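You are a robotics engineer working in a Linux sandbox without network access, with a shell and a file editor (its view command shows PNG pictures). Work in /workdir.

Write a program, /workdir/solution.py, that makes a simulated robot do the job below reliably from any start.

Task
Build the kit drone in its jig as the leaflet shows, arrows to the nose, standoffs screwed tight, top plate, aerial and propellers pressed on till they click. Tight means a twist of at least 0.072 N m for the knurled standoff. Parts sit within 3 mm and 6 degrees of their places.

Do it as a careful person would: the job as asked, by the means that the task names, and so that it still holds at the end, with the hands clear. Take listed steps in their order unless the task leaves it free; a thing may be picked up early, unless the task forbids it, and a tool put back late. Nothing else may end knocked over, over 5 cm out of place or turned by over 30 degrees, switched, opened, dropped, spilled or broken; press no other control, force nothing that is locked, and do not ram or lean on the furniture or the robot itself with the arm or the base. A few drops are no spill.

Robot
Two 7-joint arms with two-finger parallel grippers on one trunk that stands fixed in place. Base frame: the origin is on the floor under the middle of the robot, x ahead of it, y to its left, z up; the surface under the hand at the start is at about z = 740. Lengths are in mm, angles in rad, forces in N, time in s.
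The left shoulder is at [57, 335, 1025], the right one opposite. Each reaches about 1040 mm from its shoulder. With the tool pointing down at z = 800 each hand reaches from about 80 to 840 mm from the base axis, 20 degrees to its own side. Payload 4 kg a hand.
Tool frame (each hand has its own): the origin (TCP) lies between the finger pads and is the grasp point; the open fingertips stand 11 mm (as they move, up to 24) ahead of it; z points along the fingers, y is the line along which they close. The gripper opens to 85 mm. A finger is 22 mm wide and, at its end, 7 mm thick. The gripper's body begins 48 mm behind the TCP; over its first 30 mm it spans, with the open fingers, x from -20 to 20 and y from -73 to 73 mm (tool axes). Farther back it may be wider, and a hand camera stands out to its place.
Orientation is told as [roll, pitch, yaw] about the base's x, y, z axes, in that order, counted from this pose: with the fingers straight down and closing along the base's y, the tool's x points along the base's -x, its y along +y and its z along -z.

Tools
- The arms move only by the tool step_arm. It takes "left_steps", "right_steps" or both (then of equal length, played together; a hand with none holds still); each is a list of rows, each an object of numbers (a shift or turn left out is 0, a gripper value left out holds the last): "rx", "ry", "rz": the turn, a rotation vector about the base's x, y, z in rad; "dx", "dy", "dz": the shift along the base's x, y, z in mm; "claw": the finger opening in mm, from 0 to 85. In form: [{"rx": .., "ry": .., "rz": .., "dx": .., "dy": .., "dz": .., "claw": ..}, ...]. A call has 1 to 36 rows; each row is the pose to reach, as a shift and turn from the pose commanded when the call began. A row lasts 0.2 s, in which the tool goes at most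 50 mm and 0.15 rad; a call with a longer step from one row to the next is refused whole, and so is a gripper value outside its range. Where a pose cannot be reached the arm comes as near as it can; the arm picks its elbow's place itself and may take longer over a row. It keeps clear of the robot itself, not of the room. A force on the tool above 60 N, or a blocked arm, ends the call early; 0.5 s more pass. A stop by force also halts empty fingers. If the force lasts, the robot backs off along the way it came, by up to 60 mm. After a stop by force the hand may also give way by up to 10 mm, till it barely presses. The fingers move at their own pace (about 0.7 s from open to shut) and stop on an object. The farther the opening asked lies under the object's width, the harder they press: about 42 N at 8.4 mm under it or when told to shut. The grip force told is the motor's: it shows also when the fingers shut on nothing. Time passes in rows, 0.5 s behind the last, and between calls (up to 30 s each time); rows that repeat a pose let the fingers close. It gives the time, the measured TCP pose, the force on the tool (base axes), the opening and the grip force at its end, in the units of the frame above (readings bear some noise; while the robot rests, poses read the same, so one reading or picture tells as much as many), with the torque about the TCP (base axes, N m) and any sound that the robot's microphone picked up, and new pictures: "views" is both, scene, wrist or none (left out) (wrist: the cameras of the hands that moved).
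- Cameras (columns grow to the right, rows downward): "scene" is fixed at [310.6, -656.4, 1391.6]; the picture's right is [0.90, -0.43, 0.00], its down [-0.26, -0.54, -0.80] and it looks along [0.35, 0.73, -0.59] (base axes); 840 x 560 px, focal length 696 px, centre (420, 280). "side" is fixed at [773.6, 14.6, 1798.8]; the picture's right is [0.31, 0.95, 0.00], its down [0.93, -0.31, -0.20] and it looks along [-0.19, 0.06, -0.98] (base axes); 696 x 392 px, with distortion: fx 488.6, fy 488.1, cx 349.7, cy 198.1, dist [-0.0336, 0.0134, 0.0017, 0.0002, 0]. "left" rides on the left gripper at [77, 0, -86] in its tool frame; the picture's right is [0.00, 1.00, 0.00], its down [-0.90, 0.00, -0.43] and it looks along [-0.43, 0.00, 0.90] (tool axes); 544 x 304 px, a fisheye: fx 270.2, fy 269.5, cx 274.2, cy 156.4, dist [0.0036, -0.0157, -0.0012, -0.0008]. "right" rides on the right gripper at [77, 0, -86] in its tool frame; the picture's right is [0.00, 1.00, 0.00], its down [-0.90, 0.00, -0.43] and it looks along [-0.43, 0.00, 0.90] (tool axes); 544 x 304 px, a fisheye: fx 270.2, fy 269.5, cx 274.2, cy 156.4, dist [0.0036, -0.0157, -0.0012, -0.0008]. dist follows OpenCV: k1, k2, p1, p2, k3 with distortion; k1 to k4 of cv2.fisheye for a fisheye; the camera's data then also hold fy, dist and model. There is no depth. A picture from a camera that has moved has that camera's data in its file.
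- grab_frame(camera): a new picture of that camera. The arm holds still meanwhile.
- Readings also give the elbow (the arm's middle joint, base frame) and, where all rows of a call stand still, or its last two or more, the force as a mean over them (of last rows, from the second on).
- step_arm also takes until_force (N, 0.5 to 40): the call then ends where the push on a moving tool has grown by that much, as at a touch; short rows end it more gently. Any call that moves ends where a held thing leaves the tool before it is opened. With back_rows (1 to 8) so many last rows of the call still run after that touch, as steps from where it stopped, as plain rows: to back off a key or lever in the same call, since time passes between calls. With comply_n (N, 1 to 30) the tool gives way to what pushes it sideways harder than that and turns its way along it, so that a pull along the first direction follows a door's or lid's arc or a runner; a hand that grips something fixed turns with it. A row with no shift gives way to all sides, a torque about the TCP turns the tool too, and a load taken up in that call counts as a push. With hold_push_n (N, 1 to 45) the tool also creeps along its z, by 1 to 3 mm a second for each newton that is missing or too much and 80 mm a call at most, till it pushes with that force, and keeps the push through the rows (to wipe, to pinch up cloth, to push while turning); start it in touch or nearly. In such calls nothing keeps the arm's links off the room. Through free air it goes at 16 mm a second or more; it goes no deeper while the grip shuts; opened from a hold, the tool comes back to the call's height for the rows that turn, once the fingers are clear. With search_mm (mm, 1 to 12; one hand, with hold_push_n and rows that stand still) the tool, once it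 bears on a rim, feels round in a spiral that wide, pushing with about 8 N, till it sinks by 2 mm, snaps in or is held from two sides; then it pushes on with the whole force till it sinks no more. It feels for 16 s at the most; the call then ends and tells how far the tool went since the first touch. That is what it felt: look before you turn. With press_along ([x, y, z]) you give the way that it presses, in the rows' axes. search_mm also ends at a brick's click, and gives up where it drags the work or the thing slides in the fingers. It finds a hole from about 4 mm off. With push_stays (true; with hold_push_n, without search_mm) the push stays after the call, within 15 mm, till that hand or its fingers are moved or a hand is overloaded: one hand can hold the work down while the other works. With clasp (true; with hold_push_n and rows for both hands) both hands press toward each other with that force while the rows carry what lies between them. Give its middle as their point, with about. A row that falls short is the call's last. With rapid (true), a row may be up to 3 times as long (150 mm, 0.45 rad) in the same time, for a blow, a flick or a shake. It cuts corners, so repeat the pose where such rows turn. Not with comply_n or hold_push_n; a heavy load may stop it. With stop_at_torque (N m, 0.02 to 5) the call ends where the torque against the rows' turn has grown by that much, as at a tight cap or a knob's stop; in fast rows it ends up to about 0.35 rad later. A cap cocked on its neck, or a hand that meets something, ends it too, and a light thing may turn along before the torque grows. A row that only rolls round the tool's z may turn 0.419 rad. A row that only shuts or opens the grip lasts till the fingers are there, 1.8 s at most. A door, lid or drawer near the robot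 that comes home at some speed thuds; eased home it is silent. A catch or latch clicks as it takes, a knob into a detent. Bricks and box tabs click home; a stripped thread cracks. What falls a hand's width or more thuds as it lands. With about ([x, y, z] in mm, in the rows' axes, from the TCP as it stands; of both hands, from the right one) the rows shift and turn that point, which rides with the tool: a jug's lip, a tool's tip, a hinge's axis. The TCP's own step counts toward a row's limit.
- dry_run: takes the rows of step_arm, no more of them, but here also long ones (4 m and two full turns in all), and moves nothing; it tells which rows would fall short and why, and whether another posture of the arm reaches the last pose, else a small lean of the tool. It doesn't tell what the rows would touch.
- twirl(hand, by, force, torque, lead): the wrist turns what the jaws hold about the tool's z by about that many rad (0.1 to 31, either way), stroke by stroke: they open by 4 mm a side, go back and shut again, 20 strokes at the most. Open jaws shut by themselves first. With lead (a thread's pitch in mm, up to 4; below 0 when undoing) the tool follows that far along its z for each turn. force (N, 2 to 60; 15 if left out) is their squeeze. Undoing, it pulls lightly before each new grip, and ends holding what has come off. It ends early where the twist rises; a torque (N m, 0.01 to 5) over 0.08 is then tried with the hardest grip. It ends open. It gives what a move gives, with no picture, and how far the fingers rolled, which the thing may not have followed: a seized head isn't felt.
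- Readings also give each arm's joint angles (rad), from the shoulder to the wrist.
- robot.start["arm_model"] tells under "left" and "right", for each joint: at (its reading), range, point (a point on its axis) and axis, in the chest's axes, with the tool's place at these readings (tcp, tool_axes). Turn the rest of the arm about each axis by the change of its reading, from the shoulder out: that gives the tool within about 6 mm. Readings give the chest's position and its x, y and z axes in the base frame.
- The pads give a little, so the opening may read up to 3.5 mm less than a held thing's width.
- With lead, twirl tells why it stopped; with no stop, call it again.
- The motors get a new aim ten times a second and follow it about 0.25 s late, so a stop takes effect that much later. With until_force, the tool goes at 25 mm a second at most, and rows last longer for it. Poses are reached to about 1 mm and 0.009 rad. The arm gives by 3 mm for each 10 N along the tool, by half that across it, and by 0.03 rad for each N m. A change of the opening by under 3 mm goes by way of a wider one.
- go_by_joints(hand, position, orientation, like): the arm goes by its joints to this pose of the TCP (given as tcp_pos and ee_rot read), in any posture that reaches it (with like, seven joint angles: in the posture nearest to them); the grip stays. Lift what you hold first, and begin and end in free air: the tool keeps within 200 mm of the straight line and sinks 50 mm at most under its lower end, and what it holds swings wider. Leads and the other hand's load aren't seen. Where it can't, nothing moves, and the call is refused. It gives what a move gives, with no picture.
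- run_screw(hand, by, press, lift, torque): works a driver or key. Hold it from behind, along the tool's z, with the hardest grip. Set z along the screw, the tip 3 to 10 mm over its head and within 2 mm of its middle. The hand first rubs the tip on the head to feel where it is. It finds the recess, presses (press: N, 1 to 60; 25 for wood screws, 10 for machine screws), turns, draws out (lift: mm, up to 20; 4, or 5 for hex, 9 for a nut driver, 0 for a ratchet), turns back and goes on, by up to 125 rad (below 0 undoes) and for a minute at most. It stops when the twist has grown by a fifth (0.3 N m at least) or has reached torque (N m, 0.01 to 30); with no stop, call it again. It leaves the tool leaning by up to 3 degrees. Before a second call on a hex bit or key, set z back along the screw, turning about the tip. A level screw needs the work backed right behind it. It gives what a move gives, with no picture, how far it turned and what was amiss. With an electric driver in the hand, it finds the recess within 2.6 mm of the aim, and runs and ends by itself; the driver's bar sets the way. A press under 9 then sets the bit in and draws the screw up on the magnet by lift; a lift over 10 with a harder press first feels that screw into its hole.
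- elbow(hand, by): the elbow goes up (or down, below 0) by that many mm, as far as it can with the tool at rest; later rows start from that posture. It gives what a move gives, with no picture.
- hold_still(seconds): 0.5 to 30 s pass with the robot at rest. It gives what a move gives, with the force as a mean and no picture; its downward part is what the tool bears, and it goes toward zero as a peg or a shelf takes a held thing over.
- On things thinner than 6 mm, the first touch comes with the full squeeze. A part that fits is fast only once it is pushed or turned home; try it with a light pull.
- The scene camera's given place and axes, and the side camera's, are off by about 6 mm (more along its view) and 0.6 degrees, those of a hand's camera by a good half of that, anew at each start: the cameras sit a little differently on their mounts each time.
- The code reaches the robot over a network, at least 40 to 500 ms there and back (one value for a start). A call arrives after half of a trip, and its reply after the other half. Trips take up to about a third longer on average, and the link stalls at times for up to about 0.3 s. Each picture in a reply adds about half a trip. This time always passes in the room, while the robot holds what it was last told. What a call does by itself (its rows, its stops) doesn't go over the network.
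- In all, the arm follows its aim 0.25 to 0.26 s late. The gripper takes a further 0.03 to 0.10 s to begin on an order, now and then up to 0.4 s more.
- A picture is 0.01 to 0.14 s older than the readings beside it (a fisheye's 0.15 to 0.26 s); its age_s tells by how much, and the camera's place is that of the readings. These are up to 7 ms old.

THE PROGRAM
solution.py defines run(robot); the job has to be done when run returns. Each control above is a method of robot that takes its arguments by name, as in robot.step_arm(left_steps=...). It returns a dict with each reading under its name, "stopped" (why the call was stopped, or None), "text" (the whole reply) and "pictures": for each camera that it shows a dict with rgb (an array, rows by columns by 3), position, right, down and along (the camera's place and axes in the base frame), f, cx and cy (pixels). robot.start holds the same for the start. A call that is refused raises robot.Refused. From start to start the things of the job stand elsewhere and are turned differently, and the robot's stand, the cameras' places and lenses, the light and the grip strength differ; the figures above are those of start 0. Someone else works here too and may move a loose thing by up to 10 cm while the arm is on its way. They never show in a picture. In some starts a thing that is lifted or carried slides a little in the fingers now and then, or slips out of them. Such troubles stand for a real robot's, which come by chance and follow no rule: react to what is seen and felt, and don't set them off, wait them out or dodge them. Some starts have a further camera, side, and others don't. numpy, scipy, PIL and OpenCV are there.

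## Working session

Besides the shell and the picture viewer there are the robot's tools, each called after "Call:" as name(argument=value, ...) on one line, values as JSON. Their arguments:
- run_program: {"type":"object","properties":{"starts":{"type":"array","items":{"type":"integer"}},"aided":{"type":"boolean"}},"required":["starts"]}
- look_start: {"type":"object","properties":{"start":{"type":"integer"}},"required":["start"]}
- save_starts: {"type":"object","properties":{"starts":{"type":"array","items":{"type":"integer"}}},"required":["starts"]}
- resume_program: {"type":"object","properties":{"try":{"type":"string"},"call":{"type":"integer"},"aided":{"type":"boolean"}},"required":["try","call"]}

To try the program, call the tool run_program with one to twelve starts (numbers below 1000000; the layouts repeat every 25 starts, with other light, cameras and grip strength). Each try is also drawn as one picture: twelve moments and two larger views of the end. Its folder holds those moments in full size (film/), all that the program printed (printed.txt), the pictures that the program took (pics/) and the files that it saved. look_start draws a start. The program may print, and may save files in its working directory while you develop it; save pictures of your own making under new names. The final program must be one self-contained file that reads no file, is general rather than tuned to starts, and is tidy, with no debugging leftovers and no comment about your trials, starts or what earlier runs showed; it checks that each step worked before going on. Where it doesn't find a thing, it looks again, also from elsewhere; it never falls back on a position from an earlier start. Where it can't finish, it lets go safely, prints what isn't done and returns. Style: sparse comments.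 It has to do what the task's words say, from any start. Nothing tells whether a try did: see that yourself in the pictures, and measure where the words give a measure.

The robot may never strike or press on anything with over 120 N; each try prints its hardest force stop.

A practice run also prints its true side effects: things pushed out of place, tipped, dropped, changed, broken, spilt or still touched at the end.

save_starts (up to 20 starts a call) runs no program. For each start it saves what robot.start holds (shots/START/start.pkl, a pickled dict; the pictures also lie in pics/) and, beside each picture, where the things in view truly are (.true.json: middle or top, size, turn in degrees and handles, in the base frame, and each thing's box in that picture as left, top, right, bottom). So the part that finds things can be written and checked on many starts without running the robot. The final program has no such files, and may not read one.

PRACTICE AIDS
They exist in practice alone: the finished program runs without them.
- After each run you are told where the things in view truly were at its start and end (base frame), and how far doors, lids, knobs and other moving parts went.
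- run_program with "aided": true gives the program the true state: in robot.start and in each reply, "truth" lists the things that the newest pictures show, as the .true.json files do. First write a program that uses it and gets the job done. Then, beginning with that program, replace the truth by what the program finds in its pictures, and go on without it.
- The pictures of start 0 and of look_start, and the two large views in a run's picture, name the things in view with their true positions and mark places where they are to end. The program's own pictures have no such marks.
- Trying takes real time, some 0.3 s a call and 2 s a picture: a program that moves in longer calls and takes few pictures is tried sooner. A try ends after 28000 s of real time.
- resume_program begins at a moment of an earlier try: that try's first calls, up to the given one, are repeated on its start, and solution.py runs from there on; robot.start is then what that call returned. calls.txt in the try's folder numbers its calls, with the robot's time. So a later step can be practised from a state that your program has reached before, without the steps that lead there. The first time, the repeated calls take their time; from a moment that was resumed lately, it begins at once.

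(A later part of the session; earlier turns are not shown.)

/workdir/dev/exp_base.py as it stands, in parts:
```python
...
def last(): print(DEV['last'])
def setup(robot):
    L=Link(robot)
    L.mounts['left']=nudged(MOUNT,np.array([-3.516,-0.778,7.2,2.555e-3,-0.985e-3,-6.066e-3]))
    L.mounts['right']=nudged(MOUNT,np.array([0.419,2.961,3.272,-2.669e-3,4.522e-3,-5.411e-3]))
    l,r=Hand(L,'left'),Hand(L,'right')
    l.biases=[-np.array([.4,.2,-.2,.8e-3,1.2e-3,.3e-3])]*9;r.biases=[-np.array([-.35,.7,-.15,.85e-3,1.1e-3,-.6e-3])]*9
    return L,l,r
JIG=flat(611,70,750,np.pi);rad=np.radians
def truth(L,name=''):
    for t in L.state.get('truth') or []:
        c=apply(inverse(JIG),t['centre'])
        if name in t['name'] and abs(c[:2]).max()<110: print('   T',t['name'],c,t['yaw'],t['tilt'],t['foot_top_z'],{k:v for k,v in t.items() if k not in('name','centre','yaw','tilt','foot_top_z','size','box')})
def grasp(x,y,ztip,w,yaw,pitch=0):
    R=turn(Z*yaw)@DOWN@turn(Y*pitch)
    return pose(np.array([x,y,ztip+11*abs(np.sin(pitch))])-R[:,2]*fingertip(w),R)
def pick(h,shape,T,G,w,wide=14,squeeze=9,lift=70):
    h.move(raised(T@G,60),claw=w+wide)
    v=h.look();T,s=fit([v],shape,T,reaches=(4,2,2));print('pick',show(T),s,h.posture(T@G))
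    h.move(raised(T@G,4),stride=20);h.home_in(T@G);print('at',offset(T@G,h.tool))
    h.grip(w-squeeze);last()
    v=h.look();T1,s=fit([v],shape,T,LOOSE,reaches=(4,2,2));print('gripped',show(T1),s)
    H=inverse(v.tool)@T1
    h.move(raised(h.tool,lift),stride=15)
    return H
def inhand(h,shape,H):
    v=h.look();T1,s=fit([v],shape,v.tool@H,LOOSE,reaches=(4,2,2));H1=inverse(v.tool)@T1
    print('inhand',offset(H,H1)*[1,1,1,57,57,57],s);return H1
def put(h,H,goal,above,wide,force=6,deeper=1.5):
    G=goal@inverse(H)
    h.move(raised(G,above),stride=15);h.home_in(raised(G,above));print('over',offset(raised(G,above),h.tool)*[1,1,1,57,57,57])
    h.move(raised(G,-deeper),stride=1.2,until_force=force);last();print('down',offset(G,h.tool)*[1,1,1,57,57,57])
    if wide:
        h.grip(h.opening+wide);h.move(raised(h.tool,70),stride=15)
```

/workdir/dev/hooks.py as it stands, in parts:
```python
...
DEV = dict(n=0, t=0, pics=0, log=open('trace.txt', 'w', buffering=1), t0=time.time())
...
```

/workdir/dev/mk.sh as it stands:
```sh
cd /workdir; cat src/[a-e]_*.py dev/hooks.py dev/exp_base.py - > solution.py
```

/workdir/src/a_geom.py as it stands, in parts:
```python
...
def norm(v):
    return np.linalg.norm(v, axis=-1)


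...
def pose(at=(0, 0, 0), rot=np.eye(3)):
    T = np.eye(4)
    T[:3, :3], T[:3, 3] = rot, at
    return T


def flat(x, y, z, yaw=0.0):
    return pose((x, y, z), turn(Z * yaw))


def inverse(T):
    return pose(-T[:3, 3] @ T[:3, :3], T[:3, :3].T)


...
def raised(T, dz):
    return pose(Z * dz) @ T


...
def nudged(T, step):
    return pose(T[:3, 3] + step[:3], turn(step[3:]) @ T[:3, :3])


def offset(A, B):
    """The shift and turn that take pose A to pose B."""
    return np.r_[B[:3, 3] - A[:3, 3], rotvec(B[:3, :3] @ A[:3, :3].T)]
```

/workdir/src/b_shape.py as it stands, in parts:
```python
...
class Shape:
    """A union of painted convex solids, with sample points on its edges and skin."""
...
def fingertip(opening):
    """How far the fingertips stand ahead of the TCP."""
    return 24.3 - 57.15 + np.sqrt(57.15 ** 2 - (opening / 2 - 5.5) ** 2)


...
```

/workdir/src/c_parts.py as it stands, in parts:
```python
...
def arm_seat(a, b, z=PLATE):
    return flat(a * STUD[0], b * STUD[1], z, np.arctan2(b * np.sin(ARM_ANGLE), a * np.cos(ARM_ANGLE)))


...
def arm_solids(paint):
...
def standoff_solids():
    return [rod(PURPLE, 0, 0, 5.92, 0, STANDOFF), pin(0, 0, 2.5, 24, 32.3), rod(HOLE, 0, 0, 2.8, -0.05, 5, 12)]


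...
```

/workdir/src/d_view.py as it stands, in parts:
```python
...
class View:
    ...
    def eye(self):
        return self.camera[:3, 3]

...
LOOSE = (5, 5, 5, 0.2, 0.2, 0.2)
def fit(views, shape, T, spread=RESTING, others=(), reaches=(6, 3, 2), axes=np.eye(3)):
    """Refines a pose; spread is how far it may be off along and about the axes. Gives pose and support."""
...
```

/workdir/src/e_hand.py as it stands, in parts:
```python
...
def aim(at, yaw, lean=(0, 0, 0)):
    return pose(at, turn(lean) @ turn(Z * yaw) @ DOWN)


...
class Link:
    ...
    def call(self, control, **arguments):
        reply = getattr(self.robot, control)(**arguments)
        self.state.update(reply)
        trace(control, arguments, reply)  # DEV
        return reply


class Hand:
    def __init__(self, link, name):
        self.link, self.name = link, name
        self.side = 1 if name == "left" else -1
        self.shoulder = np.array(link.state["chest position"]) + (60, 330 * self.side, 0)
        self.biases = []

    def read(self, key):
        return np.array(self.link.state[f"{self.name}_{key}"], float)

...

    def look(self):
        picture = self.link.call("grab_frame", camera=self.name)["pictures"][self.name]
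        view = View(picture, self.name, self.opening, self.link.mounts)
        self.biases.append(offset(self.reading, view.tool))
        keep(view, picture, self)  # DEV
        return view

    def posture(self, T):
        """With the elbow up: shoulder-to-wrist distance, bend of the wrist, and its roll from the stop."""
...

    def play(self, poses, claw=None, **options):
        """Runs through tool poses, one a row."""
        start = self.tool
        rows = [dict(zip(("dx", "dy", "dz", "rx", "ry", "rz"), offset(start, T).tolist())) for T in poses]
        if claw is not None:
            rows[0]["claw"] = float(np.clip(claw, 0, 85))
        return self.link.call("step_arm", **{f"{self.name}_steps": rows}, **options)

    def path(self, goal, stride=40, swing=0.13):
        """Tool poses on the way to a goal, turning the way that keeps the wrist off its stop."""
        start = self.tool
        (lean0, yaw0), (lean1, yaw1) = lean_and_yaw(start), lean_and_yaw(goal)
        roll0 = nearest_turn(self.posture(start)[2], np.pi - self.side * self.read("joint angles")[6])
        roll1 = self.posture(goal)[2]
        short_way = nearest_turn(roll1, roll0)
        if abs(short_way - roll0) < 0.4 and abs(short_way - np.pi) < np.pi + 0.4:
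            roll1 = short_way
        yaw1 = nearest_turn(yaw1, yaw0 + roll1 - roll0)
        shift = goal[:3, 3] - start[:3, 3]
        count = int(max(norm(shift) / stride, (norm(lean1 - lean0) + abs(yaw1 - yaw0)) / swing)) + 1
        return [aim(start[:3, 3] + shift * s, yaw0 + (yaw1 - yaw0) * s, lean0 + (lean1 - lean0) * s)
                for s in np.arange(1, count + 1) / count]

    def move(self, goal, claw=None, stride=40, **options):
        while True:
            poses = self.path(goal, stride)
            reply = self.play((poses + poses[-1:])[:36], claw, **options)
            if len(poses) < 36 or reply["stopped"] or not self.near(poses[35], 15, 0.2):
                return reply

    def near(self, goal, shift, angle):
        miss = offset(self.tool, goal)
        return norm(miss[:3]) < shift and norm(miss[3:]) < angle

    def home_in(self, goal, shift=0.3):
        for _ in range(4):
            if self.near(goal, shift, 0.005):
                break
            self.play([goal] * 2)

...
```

Call:
run_program(starts=[0])

```text
start 0: the program ran to its end; ended at 105 s after 113 calls; force stops 0; side effects: none; picture: runs/006_start0/film.png
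truly, at the start (base frame, mm): bottom plate middle [782.0, 226.0, 751.0], turned 4.0 degrees; motor arm middle [525.0, 272.0, 756.0], turned -100.0 degrees; motor arm middle [454.0, 158.0, 756.0], turned -103.0 degrees; motor arm middle [624.0, 299.0, 756.0], turned 152.0 degrees; motor arm middle [720.0, 422.0, 756.0], turned 74.0 degrees; motor board middle [603.0, 207.0, 744.0], turned 59.0 degrees; flight controller middle [337.0, 306.0, 744.0], turned 11.0 degrees; flight camera middle [665.0, 219.0, 749.0], turned 116.0 degrees; knurled standoff middle [710.0, -337.0, 756.0], turned -71.0 degrees; knurled standoff middle [709.0, -63.0, 756.0], turned -155.0 degrees; knurled standoff middle [456.0, -140.0, 756.0], turned 129.0 degrees; knurled standoff middle [818.0, -128.0, 756.0], turned -158.0 degrees; top plate middle [776.0, -20.0, 756.0], turned 0.0 degrees; plug-in aerial middle [771.0, -165.0, 784.0], turned -90.0 degrees; push-on propeller middle [565.0, -170.0, 761.0], turned -90.0 degrees; push-on propeller middle [527.0, -170.0, 761.0], turned -90.0 degrees
truly, at the end (base frame, mm): bottom plate middle [782.0, 226.0, 751.0], turned 4.0 degrees; motor arm middle [525.0, 272.0, 756.0], turned -100.0 degrees; motor arm middle [454.0, 158.0, 756.0], turned -103.0 degrees; motor arm middle [624.0, 299.0, 756.0], turned 152.0 degrees; motor arm middle [720.0, 422.0, 756.0], turned 74.0 degrees; motor board middle [603.0, 207.0, 744.0], turned 59.0 degrees; flight controller middle [337.0, 306.0, 744.0], turned 11.0 degrees; flight camera middle [665.0, 219.0, 749.0], turned 116.0 degrees; knurled standoff middle [710.0, -337.0, 756.0], turned -71.0 degrees; knurled standoff middle [709.0, -63.0, 756.0], turned -155.0 degrees; knurled standoff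 middle [456.0, -140.0, 756.0], turned 129.0 degrees; knurled standoff middle [818.0, -128.0, 756.0], turned -158.0 degrees; top plate middle [776.0, -20.0, 756.0], turned 0.0 degrees; plug-in aerial middle [771.0, -165.0, 784.0], turned -90.0 degrees; push-on propeller middle [565.0, -170.0, 761.0], turned -90.0 degrees; push-on propeller middle [527.0, -170.0, 761.0], turned -90.0 degrees
 0.   0. ]]
dz -0.2 [ 450.6  202.8  849.2    4.    -2.  2002. ]
[[ 0.   0.  -0.4 -0.3 -0.4 -0.3 -0.2 -0.3 -1.4 -0.3 -1.2 -0.9 -0.9 -0.9]
 [ 0.   0.  -1.  -0.9 -0.9 -0.8 -0.8 -0.8 -0.5 -1.1 -0.6 -0.6 -0.6 -0.6]
 [ 0.   0.  -0.2 -0.1 -0.1 -1.3 -1.2 -1.2 -2.1 -0.9 -2.8 -2.4 -2.5 -2.4]
 [ 0.   0.   0.   0.   0.   0.   0.   0.   0.   0.   0.  -2.   0.   0. ]
 [ 0.   0.   0.   0.   0.   0.   0.   0.   0.   0.  -2.   0.   0.   0. ]
 [ 0.   0.   0.   0.   0.   0.   0.   0.   0.   0.   0.   0.   0.   0. ]]
rx 0.002 [ 449.7  202.2  846.8    4.    -2.  2002. ]
[[  0.    0.    0.    0.    0.    0.    0.    0.    1.2   1.1   1.6   1.5   1.5   1.5]
 [  0.    0.    0.    0.1  -0.1  -0.1  -0.1  -0.1  -0.8  -0.7   0.4   0.3   0.3   0. ]
 [  0.    0.   -0.1  -0.1   0.    0.    0.    0.    0.6   0.6   0.7   0.9   0.6  -0.5]
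 [  0.    0.    0.   -8.   -8.   -8.   -8.   -8.  -14.  -14.  -14.   -9.   -9.  -16. ]
 [  0.    0.    0.   -7.   -5.   -7.   -7.   -7.  -12.  -12.  -12.  -19.  -19.  -24. ]
 [  0.    0.    0.    0.    0.    0.    0.    0.    0.    0.    0.    0.    0.    0. ]]
rz 0.002 [ 450.4  202.6  846.3  -12.   -26.  2002. ]
[[ 0.   0.1  0.1  0.1  0.8 -0.1  0.   0.   0.  -0.6  0.2  0.1  0.1  0.1]
 [ 0.   0.   0.   0.  -0.6 -0.1 -0.1 -0.1 -0.1 -1.   0.   0.   0.   0. ]
 [ 0.   0.1  0.1  0.   0.3 -0.2 -0.1 -0.1 -0.1  0.2  0.2  0.2  0.2  0.2]
 [ 0.   0.   0.   0.   0.   0.   0.   0.  -1.  -1.  -1.  -1.   0.   0. ]
 [ 0.   0.   0.   0.   0.   0.   0.   0.   0.   0.   0.   0.   0.   0. ]
 [ 0.   0.   0.   8.   8.   8.   8.   8.  18.  18.  18.  18.  26.  26. ]]
dz -5 [ 450.9  202.8  841.2  -10.   -26.  2028. ]
[[  0.   -0.9  -0.2  -0.3  -0.7  -0.3  -0.3  -0.2  -1.   -0.9  -0.7   0. ]
 [  0.   -0.7  -0.4   0.    0.1   0.    0.2  -0.9  -0.9  -1.    0.5  -1. ]
 [  0.   -4.5  -9.  -13.3 -19.3 -24.9 -28.9 -34.5 -39.1 -44.3 -49.1 -54.4]
 [  0.    0.   -2.   -2.   -2.    0.    0.    0.    0.   -2.    0.   -2. ]
 [  0.    0.    0.    0.    0.    0.    0.    0.    0.    0.    0.    0. ]
 [  0.    0.    0.    0.    0.    0.    0.    0.    0.    0.    0.    0. ]]
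dz 5 [ 449.9  202.3  791.3  -12.   -26.  2028. ]
[[ 0.  -0.4  0.1 -0.2  0.   0.   0.2  0.7  0.5  1.   0.2  0.9]
 [ 0.  -1.  -0.1 -0.3  0.5 -1.  -0.1 -0.1 -0.2  0.   0.1  0.5]
 [ 0.   5.2 10.3 16.3 20.5 25.6 31.1 36.  40.1 46.  50.3 55.1]
 [ 0.   0.   2.   0.  -1.  -1.   0.   0.   0.   0.   0.   0. ]
 [ 0.   0.   0.   1.   0.   0.   2.   0.   0.   0.   1.   0. ]
 [ 0.   0.   0.   0.   0.   0.   0.   0.   0.   0.   0.   0. ]]
```

```bash
cd /workdir; head -29 runs/006_start0/printed.txt | tr -s ' '
```

```text
dx 0.2 [ 450.9 200.9 849.2 2. -2. 2002. ]
[[ 0. 0. 0. 0. 0.9 0.9 1.6 1.6 1.6 2.6 2.7 2.7 2.7 2.7 2.7 2.7]
 [ 0. 0. 0. 0. -0.6 -0.5 -0.9 -0.9 -0.8 -1.5 -1.5 -1.5 -1.5 -1.5 -1.5 -1.5]
 [ 0. -0.1 0. 0. 0. -0.1 -0.1 -0.1 -0.1 0.9 0.9 0.9 0.9 0.9 0.9 0.9]
 [ 0. 2. 2. 2. 2. 2. 2. 2. 2. 2. 2. 2. 2. 2. 2. 2. ]
 [ 0. 0. 0. 0. 0. 0. 0. 0. 0. 0. 0. 0. 0. 0. 0. 0. ]
 [ 0. 0. 0. 0. 0. 0. 0. 0. 0. 0. 0. 0. 0. 0. 0. 0. ]]
dx -0.2 [ 453.6 199.4 850.1 4. -2. 2002. ]
[[ 0. -0.9 0. -1. -1. -1. -1. -1. -1.9 -1.9 -1.9 -1.9 -2.8 -2.7 -2.7 -3.2]
 [ 0. 0.6 0. 0.5 0.5 0.5 0.5 0.5 0.9 0.8 0.8 0.8 1.1 1. 1. 0.5]
 [ 0. -0.1 0.2 0. 0.1 0. 0. 0. 0. 0. 0. 0. 0. -0.1 -0.1 0.1]
 [ 0. 0. 0. 0. 0. 0. 0. 0. 0. 0. 0. 0. 0. 0. 0. 0. ]
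 [ 0. 0. 0. 0. 0. 0. 0. 0. 0. 0. 0. 0. 0. 0. 0. 0. ]
 [ 0. 0. 0. 0. 0. 0. 0. 0. 0. 0. 0. 0. 0. 0. 0. 0. ]]
dy 0.2 [ 450.4 199.9 850.3 4. -2. 2002. ]
[[ 0. 0. -0.9 -0.8 -0.9 -0.9 0.3 0.6 -0.2 -0.1 -0.1 0.3 0.3 0.2]
 [ 0. 0. 1.4 1.3 1.3 1.4 0.7 1.9 2.1 2. 2.1 3.2 3.1 2.9]
 [ 0. -0.1 -0.2 -0.1 -0.2 -0.2 -0.1 -1.4 -1.3 -1.2 -0.6 -0.4 -0.4 -1.1]
 [ 0. 0. 0. 0. 0. 0. 0. 0. 0. 0. 0. 0. 0. 0. ]
 [ 0. 0. 0. 0. 0. 0. 0. 0. 0. 0. 0. 0. 0. 0. ]
 [ 0. 0. 0. 0. 0. 0. 0. 0. 0. 0. 0. 0. 0. 0. ]]
dz -0.2 [ 450.6 202.8 849.2 4. -2. 2002. ]
[[ 0. 0. -0.4 -0.3 -0.4 -0.3 -0.2 -0.3 -1.4 -0.3 -1.2 -0.9 -0.9 -0.9]
 [ 0. 0. -1. -0.9 -0.9 -0.8 -0.8 -0.8 -0.5 -1.1 -0.6 -0.6 -0.6 -0.6]
 [ 0. 0. -0.2 -0.1 -0.1 -1.3 -1.2 -1.2 -2.1 -0.9 -2.8 -2.4 -2.5 -2.4]
 [ 0. 0. 0. 0. 0. 0. 0. 0. 0. 0. 0. -2. 0. 0. ]
 [ 0. 0. 0. 0. 0. 0. 0. 0. 0. 0. -2. 0. 0. 0. ]
 [ 0. 0. 0. 0. 0. 0. 0. 0. 0. 0. 0. 0. 0. 0. ]]
rx 0.002 [ 449.7 202.2 846.8 4. -2. 2002. ]
```

```bash
cd /workdir; python3 - <<'E'
s=open('src/e_hand.py').read()
s=s.replace("        self.biases = []\n","        self.biases = []\n        self.order = self.tool\n")
a=s.index("    def play(");b=s.index("    def path(")
s=s[:a]+'''    def play(self, poses, claw=None, **options):
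        """Runs through tool poses, one a row."""
        rows = [dict(zip(("dx", "dy", "dz", "rx", "ry", "rz"), offset(self.order, T).tolist())) for T in poses]
        if claw is not None:
            rows[0]["claw"] = float(np.clip(claw, 0, 85))
        reply = self.link.call("step_arm", **{f"{self.name}_steps": rows}, **options)
        self.order = poses[-1]
        self.follow()
        return reply

    def follow(self):
        """Keeps the commanded pose, which rows count from, within a half step of where the tool stands."""
        tool = self.tool
        play = np.repeat([0.55, 0.0055], 3)
        force = self.read("contact_force") @ tool[:3, :3]
        give = np.r_[force * GIVE * (norm(force) > 2.5), 0, 0, 0]
        frame = np.kron(np.eye(2), tool[:3, :3])
        play += np.repeat([0.3, 0.002], 3) * norm(give)
        self.order = nudged(tool, frame @ (np.clip(offset(tool, self.order) @ frame + give, -play, play) - give))

'''+s[b:]
a=s.index("    def home_in(")
s=s[:a]+'''    def home_in(self, goal):
        for _ in range(3):
            if norm(offset(self.order, goal)[:3]) < 0.25 and self.near(goal, 1.2, 0.01):
                break
            self.play([goal] * 2)

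    def grip(self, opening):
        return self.play([self.order] * 2, opening)
'''
s=s.replace("        start = self.tool\n        (lean0","        start = self.order\n        (lean0")
s=s.replace("309.5\n","309.5\nGIVE = np.array([0.15, 0.15, 0.3])\n")
s=s.replace('''    def look(self):
''','''    def look(self):
        self.link.call("hold_still", seconds=0.5)
''')
open('src/e_hand.py','w').write(s)
s=open('src/b_shape.py').read()
s=s.replace("24.3 - 57.15","24.5 - 57.15")
open('src/b_shape.py','w').write(s)
s=open('dev/exp_base.py').read()
s=s.replace("    return L,l,r","    l.order,r.order=l.tool,r.tool\n    return L,l,r").replace(",h.posture(T@G))",")").replace("h.grip(w-squeeze);last()","h.grip(w-squeeze);print('grip',h.opening,h.read('gripper_force'))")
open('dev/exp_base.py','w').write(s)
E
bash dev/mk.sh <<'E'
def run(robot):
    L,l,r=setup(robot)
    for c,T,seat in((ORANGE,flat(624,299,740,rad(152))@pose(X*-41),(-1,1)),(BLUE,flat(720,422,740,rad(74))@pose(X*-41),(-1,-1))):
        S=Shape(arm_solids(c));G=grasp(49,0,1.2,12,0)
        H=pick(l,S,T,G,12)
        goal=JIG@arm_seat(*seat)
        l.move(raised(goal@G,60));H=inhand(l,S,H)
        put(l,inverse(G),goal,19,10,force=12)
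        v=l.look();B,s=fit([v],S,goal,LOOSE);print(offset(goal,B)*[1,1,1,57,57,57],s)
    truth(L)
    l.move(aim((330,480,950),1))
    S=Shape(standoff_solids());T=flat(456.5,-140.6,740);G=grasp(0,0,12,12,-1.2)
    H=pick(r,S,T,G,12)
    goal=pose((JIG@arm_seat(1,1,8))[:3,3])
    r.move(raised(goal@G,60));inhand(r,S,H)
    put(r,inverse(G),goal,14,0,force=5)
    print('CALL',DEV['n'])
    r.look();truth(L,'stand')
    for i in range(2):
        s=L.call('twirl',hand='right',by=31,force=15,torque=0.1,lead=1.0);last()
        r.look();truth(L,'stand')
E
```

```text
(no output)
```

Call:
resume_program(try="005_start0", call=95, aided=true)

```text
start 0: the program ran to its end; ended at 366 s after 62 calls; force stops 0; side effects: none; picture: runs/007_start0/film.png
truly, at the start (base frame, mm): bottom plate middle [782.0, 226.0, 751.0], turned 4.0 degrees; motor arm middle [525.0, 272.0, 756.0], turned -100.0 degrees; motor arm middle [454.0, 158.0, 756.0], turned -103.0 degrees; motor arm middle [624.0, 299.0, 756.0], turned 152.0 degrees; motor arm middle [720.0, 422.0, 756.0], turned 74.0 degrees; motor board middle [603.0, 207.0, 744.0], turned 59.0 degrees; flight controller middle [337.0, 306.0, 744.0], turned 11.0 degrees; flight camera middle [665.0, 219.0, 749.0], turned 116.0 degrees; knurled standoff middle [710.0, -337.0, 756.0], turned -71.0 degrees; knurled standoff middle [709.0, -63.0, 756.0], turned -155.0 degrees; knurled standoff middle [456.0, -140.0, 756.0], turned 129.0 degrees; knurled standoff middle [818.0, -128.0, 756.0], turned -158.0 degrees; top plate middle [776.0, -20.0, 756.0], turned 0.0 degrees; plug-in aerial middle [771.0, -165.0, 784.0], turned -90.0 degrees; push-on propeller middle [565.0, -170.0, 761.0],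 turned -90.0 degrees; push-on propeller middle [527.0, -170.0, 761.0], turned -90.0 degrees
truly, at the end (base frame, mm): bottom plate middle [613.0, 70.0, 761.0], turned -90.0 degrees; motor arm middle [553.0, 123.0, 769.0], turned 124.0 degrees; motor arm middle [553.0, 17.0, 769.0], turned -125.0 degrees; motor arm middle [668.0, 18.0, 769.0], turned -54.0 degrees; motor arm middle [668.0, 123.0, 769.0], turned 55.0 degrees; motor board middle [603.0, 207.0, 744.0], turned 59.0 degrees; flight controller middle [337.0, 306.0, 744.0], turned 11.0 degrees; flight camera middle [665.0, 219.0, 749.0], turned 116.0 degrees; knurled standoff middle [710.0, -337.0, 756.0], turned -71.0 degrees; knurled standoff middle [709.0, -63.0, 756.0], turned -155.0 degrees; knurled standoff middle [576.0, 51.0, 775.0], turned 59.0 degrees; knurled standoff middle [818.0, -128.0, 756.0], turned -158.0 degrees; top plate middle [776.0, -20.0, 756.0], turned 0.0 degrees; plug-in aerial middle [771.0, -165.0, 784.0], turned -90.0 degrees; push-on propeller middle [565.0, -170.0, 761.0], turned -90.0 degrees; push-on propeller middle [527.0, -170.0, 761.0], turned -90.0 degrees
] F=[-1.1, 1.8, 0.5] M=[0.03, 0.06, 0.01] o=12.5 g=35.4 q=[0.627, 1.216, 0.531, 0.689, -0.513, 1.321, -2.475] 
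down [ 0.34 -1.   -0.52 -0.3  -0.1   0.26]
[ 0.18 -0.56  2.6   1.07  1.26 -0.05] 0.6447945583037414
pick [709.06 382.27 740.03] yaw=74.3 tilt=0.0 0.6718937984510411
at [-0.73 -0.23  0.16 -0.   -0.   -0.  ]
grip 12.4 35.8
gripped [708.64 382.61 739.7 ] yaw=74.3 tilt=0.4 0.6070895828697865
inhand [ 0.33 -0.07 -1.12  0.29  0.81  0.02] 0.6208673201543206
over [-0.11  0.69 -0.6   0.08 -0.08 -0.18]
33 t=199.2 step_arm left n=19 {'until_force': 12} d=[ -0.    -0.   -20.45] claw=None p=[672.2, 128.9, 779.1] r=[0.0, 0.0, 0.958] F=[1.6, -0.5, 2.1] M=[-0.06, -0.06, 0.0] o=12.4 g=35.7 q=[0.201, 1.075, -0.286, 0.99, 0.281, 1.11, 1.717] 
down [-1.31 -0.51  0.6  -0.05 -0.06 -0.12]
[-1.26 -1.15  3.46 -1.41  1.13  0.05] 0.687790936219744
   T bottom plate [-3.  0. 11.] -90.0 0 [750.0, 772.0] {}
   T motor arm [ 57. -53.  19.] 125.0 0 [753.0, 786.0] {}
   T motor arm [58. 52. 19.] -126.0 0 [753.0, 786.0] {}
   T motor arm [-58.  52.  19.] -55.0 0 [753.0, 786.0] {}
   T motor arm [-57. -53.  19.] 55.0 0 [753.0, 786.0] {}
pick [ 457.17 -140.82  740.  ] yaw=-0.2 tilt=0.0 0.5610180722936433
at [-0.74  0.13  0.62  0.    0.    0.  ]
grip 12.1 34.7
gripped [ 457.06 -142.08  738.35] yaw=-2.8 tilt=0.4 0.5293421326478059
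inhand [-0.73 -0.37  1.19  0.18  1.03  0.97] 0.3814185374827628
over [ 0.3  -0.6   0.21  0.    0.07 -0.1 ]
54 t=229.9 step_arm right n=14 {'until_force': 5} d=[ -0.04   0.11 -15.5 ] claw=None p=[576.4, 51.5, 799.5] r=[-0.002, 0.002, -1.202] F=[0.5, 0.7, 0.7] M=[0.05, 0.01, 0.0] o=12.1 g=34.2 q=[0.49, 1.054, -0.36, 0.986, 0.339, 1.154, 1.124] stopped in row 12 (right hand): the force on the tool changed by as much as was asked; the commanded pose now lies on the row's line, as far along as the tool got
down [-0.3  -0.2   5.11  0.    0.07 -0.1 ]
CALL 54
   T knurled standoff [35. 18. 29.] 129.0 0 [763.0, 795.0] {}
57 t=293.1 twirl right n=0 {'by': 31, 'force': 15, 'torque': 0.1, 'lead': 1.0} p=[576.5, 50.9, 798.4] r=[-0.003, -0.007, 0.709] F=[-0.4, 0.0, 0.1] M=[0.01, 0.03, -0.02] o=18.4 g=0.1 fingers rolled: 16.93 | strokes: 6
   T knurled standoff [34. 19. 27.] -121.0 0 [761.0, 793.0] {}
60 t=364.3 twirl right n=0 {'by': 31, 'force': 15, 'torque': 0.1, 'lead': 1.0} p=[575.7, 50.4, 796.6] r=[-0.007, 0.009, 0.709] F=[1.4, 0.0, -0.6] M=[0.01, 0.01, 0.0] o=18.4 g=0.0 fingers rolled: 15.708 | strokes: 6
   T knurled standoff [35. 19. 25.] 59.0 0 [759.0, 791.0] {}
```

```bash
cd /workdir && wc -l src/*.py dev/*.py && cat src/a_geom.py src/b_shape.py
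```

```text
   69 src/a_geom.py
  141 src/b_shape.py
   98 src/c_parts.py
  178 src/d_view.py
  144 src/e_hand.py
   27 dev/an.py
   57 dev/base.py
   66 dev/cam.py
   37 dev/exp_base.py
   27 dev/hooks.py
   55 dev/pf.py
   64 dev/pmodels.py
  963 total
"""Builds the racing drone kit in its jig, finding every part with the hand cameras."""
import functools
import itertools

import cv2
import numpy as np
from scipy.spatial import ConvexHull
from scipy.spatial.transform import Rotation

X, Y, Z = np.eye(3)
HANDS = ("left", "right")
CORNERS = ((1, 1), (1, -1), (-1, 1), (-1, -1))


# ---------------------------------------------------------------- geometry

def turn(vector):
    return Rotation.from_rotvec(vector).as_matrix()


def rotvec(matrix):
    return Rotation.from_matrix(matrix).as_rotvec()


def norm(v):
    return np.linalg.norm(v, axis=-1)


def unit(v):
    return v / (norm(v)[..., None] + 1e-12)


def ramp(v, low, high):
    return np.clip((v - low) / (high - low), 0, 1)


def pose(at=(0, 0, 0), rot=np.eye(3)):
    T = np.eye(4)
    T[:3, :3], T[:3, 3] = rot, at
    return T


def flat(x, y, z, yaw=0.0):
    return pose((x, y, z), turn(Z * yaw))


def inverse(T):
    return pose(-T[:3, 3] @ T[:3, :3], T[:3, :3].T)


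def apply(T, points):
    return np.asarray(points, float) @ T[:3, :3].T + T[:3, 3]


def raised(T, dz):
    return pose(Z * dz) @ T


def heading(T):
    return np.arctan2(T[1, 0] - T[0, 1], T[0, 0] + T[1, 1])


def nudged(T, step):
    return pose(T[:3, 3] + step[:3], turn(step[3:]) @ T[:3, :3])


def offset(A, B):
    """The shift and turn that take pose A to pose B."""
    return np.r_[B[:3, 3] - A[:3, 3], rotvec(B[:3, :3] @ A[:3, :3].T)]


# ---------------------------------------------------------------- solid models

(ANY, HOLE, CARBON, BLACK, STEEL, WHITE, GOLD, WOOD, MAT,
 YELLOW, BLUE, ORANGE, PURPLE, RED, GREEN, HAND) = range(16)


def lathe(paint, x, y, *rings, sides=20):
    """A convex solid of revolution from (radius, height) rings."""
    a = np.arange(sides) * 2 * np.pi / sides
    grow = 1 + (np.pi / sides) ** 2 / 4
    return np.array([(x + r * grow * np.cos(t), y + r * grow * np.sin(t), z)
                     for r, z in rings for t in a]), paint


def rod(paint, x, y, r, z0, z1, sides=20):
    return lathe(paint, x, y, (r, z0), (r, z1), sides=sides)


def pin(x, y, r, z0, z1):
    return lathe(STEEL, x, y, (r, z0), (r, z1 - 1.5 * r), (0.45 * r, z1), sides=12)


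def slab(paint, outline, z0, z1):
    return np.array([(x, y, z) for z in (z0, z1) for x, y in outline], float), paint


def box(paint, x0, x1, y0, y1, z0, z1):
    return slab(paint, ((x0, y0), (x1, y0), (x1, y1), (x0, y1)), z0, z1)


def arrow(paint, tail, neck, tip, shaft, head, z):
    return [box(paint, tail, neck + 0.5, -shaft, shaft, z - 0.2, z),
            slab(paint, ((neck, -head), (tip, 0), (neck, head)), z - 0.2, z)]


def moved(T, solid):
    return apply(T, solid[0]), solid[1]


class Shape:
    """A union of painted convex solids, with sample points on its edges and skin."""

    def __init__(self, solids, spacing=1.5):
        self.corners = np.concatenate([v for v, _ in solids])
        self.paints = np.array([paint for _, paint in solids])
        low, high = self.corners.min(0), self.corners.max(0)
        self.middle = (low + high) / 2
        self.radius = norm(self.corners - self.middle).max()
        rng = np.random.default_rng(0)
        planes, ends, faces, triangles, first = [], [], [], [], 0
        for v, _ in solids:
            hull = ConvexHull(v)
            planes.append(np.unique(hull.equations.round(6) + 0.0, axis=0))
            triangles.append(v[hull.simplices])
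            normals = hull.equations[:, :3]
            for k in range(3):
                other = hull.neighbors[:, k]
                real = (other > np.arange(len(other))) & ((normals * normals[other]).sum(1) < 0.9999)
                ends.append(np.delete(hull.simplices, k, 1)[real] + first)
                faces.append(np.stack([normals, normals[other]], 1)[real])
            first += len(v)
        self.owner = np.repeat(np.arange(len(planes)), [len(p) for p in planes])
        self.planes = np.concatenate(planes)

        ends, faces = np.concatenate(ends), np.concatenate(faces)
        span = self.corners[ends[:, 1]] - self.corners[ends[:, 0]]
        count = np.ceil(norm(span) / spacing).astype(int)
        which = np.repeat(np.arange(len(ends)), count)
        share = np.concatenate([(np.arange(n) + 0.5) / n for n in count])
        self.edge_at = self.corners[ends[which, 0]] + span[which] * share[:, None]
        self.edge_span = (span / count[:, None])[which]
        self.edge_faces = faces[which]
        self.crease = (faces[which, 0] * faces[which, 1]).sum(1) < 0.75
        self.ends, self.share = ends[which], share  # DEV

        t = np.concatenate(triangles)
        area = norm(np.cross(t[:, 1] - t[:, 0], t[:, 2] - t[:, 0])) / 2
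        pick = rng.choice(len(t), int(area.sum() / (2 * spacing ** 2)), p=area / area.sum())
        self.skin = np.einsum("nk,nkj->nj", rng.dirichlet((1, 1, 1), len(pick)), t[pick])
        cloud = np.r_[self.corners, self.edge_at, self.skin]
        self.cloud = cloud[np.unique(np.floor(cloud / (2 * spacing)), axis=0, return_index=True)[1]]

    def cast(self, T, eye, rays):
        """Distance, paint and surface normal where each unit ray first meets the shape."""
        depth, paint, normal = np.full(len(rays), np.inf), np.zeros(len(rays), int), np.zeros_like(rays)
        eye, rays = apply(inverse(T), eye), rays @ T[:3, :3]
        near = np.flatnonzero(norm(np.cross(rays, self.middle - eye)) < self.radius)
        height = self.planes[:, :3] @ eye + self.planes[:, 3]
        outside = np.isin(self.owner, self.owner[height > 0])
        front, back = np.flatnonzero(height > 0), np.flatnonzero((height <= 0) & outside)
        if not len(near) or not len(front):
            return depth, paint, normal
        scaled = (-self.planes[:, :3] / np.where(height == 0, -1e-9, height)[:, None]).astype(np.float32)
        beams = rays[near].T.astype(np.float32)
        solids, starts = np.unique(self.owner[front], return_index=True)
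        closeness = scaled[front] @ beams
        enter = np.array([part.min(0) for part in np.split(closeness, starts[1:])])
        starts = np.unique(self.owner[back], return_index=True)[1]
        leave = np.array([part.max(0) for part in np.split(scaled[back] @ beams, starts[1:])])
        enter[enter <= leave] = 0
        best = enter.max(0)
        hit = best > 0
        face = front[(closeness[:, hit] == best[hit]).argmax(0)]
        depth[near[hit]] = 1 / best[hit]
        paint[near[hit]] = self.paints[solids[enter[:, hit].argmax(0)]]
        normal[near[hit]] = self.planes[face, :3] @ T[:3, :3].T
        return depth, paint, normal


def cast_all(things, eye, rays):
    """Like Shape.cast for several placed shapes; also tells which one each ray met."""
    casts = [shape.cast(T, eye, rays) for shape, T in things]
    which, each = np.argmin([c[0] for c in casts], 0), np.arange(len(rays))
    return [np.array([c[k] for c in casts])[which, each] for k in range(3)] + [which]


def fingertip(opening):
    """How far the fingertips stand ahead of the TCP."""
    return 24.5 - 57.15 + np.sqrt(57.15 ** 2 - (opening / 2 - 5.5) ** 2)


def finger_solids(opening):
    tip, w, solids = fingertip(opening), opening / 2, []
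    for s in (1, -1):
        for half, section in (
                (11.2, ((w, tip), (w + 7.5, tip), (w + 7.5, tip - 38), (w, tip - 38))),
                (8, ((w + 7, tip - 3), (w + 12, tip - 20), (w + 16, tip - 40), (w + 7, tip - 40))),
                (14, ((w + 1, tip - 38), (w + 30, tip - 42), (w + 33, tip - 54), (w + 1, tip - 54))),
                (20, ((w + 1, tip - 42), (w + 14, tip - 42), (25, -75), (3, -75))),
                (14, ((w + 18, tip - 46), (w + 32, tip - 50), (66 + w / 5, -66), (20, -75)))):
            solids.append((np.array([(x, s * y, z) for x in (half, -half) for y, z in section]), HAND))
    return solids


def wall(paint, x0, x1, y0, y1, z0, z1, bevel):
    """A box whose top edges are bevelled."""
    dx, dy = np.sign(x1 - x0) * bevel, np.sign(y1 - y0) * bevel
    return np.r_[box(paint, x0, x1, y0, y1, z0, z1 - 1.4 * bevel)[0],
                 box(paint, x0 + dx, x1 - dx, y0 + dy, y1 - dy, z0, z1)[0][4:]], paint
```

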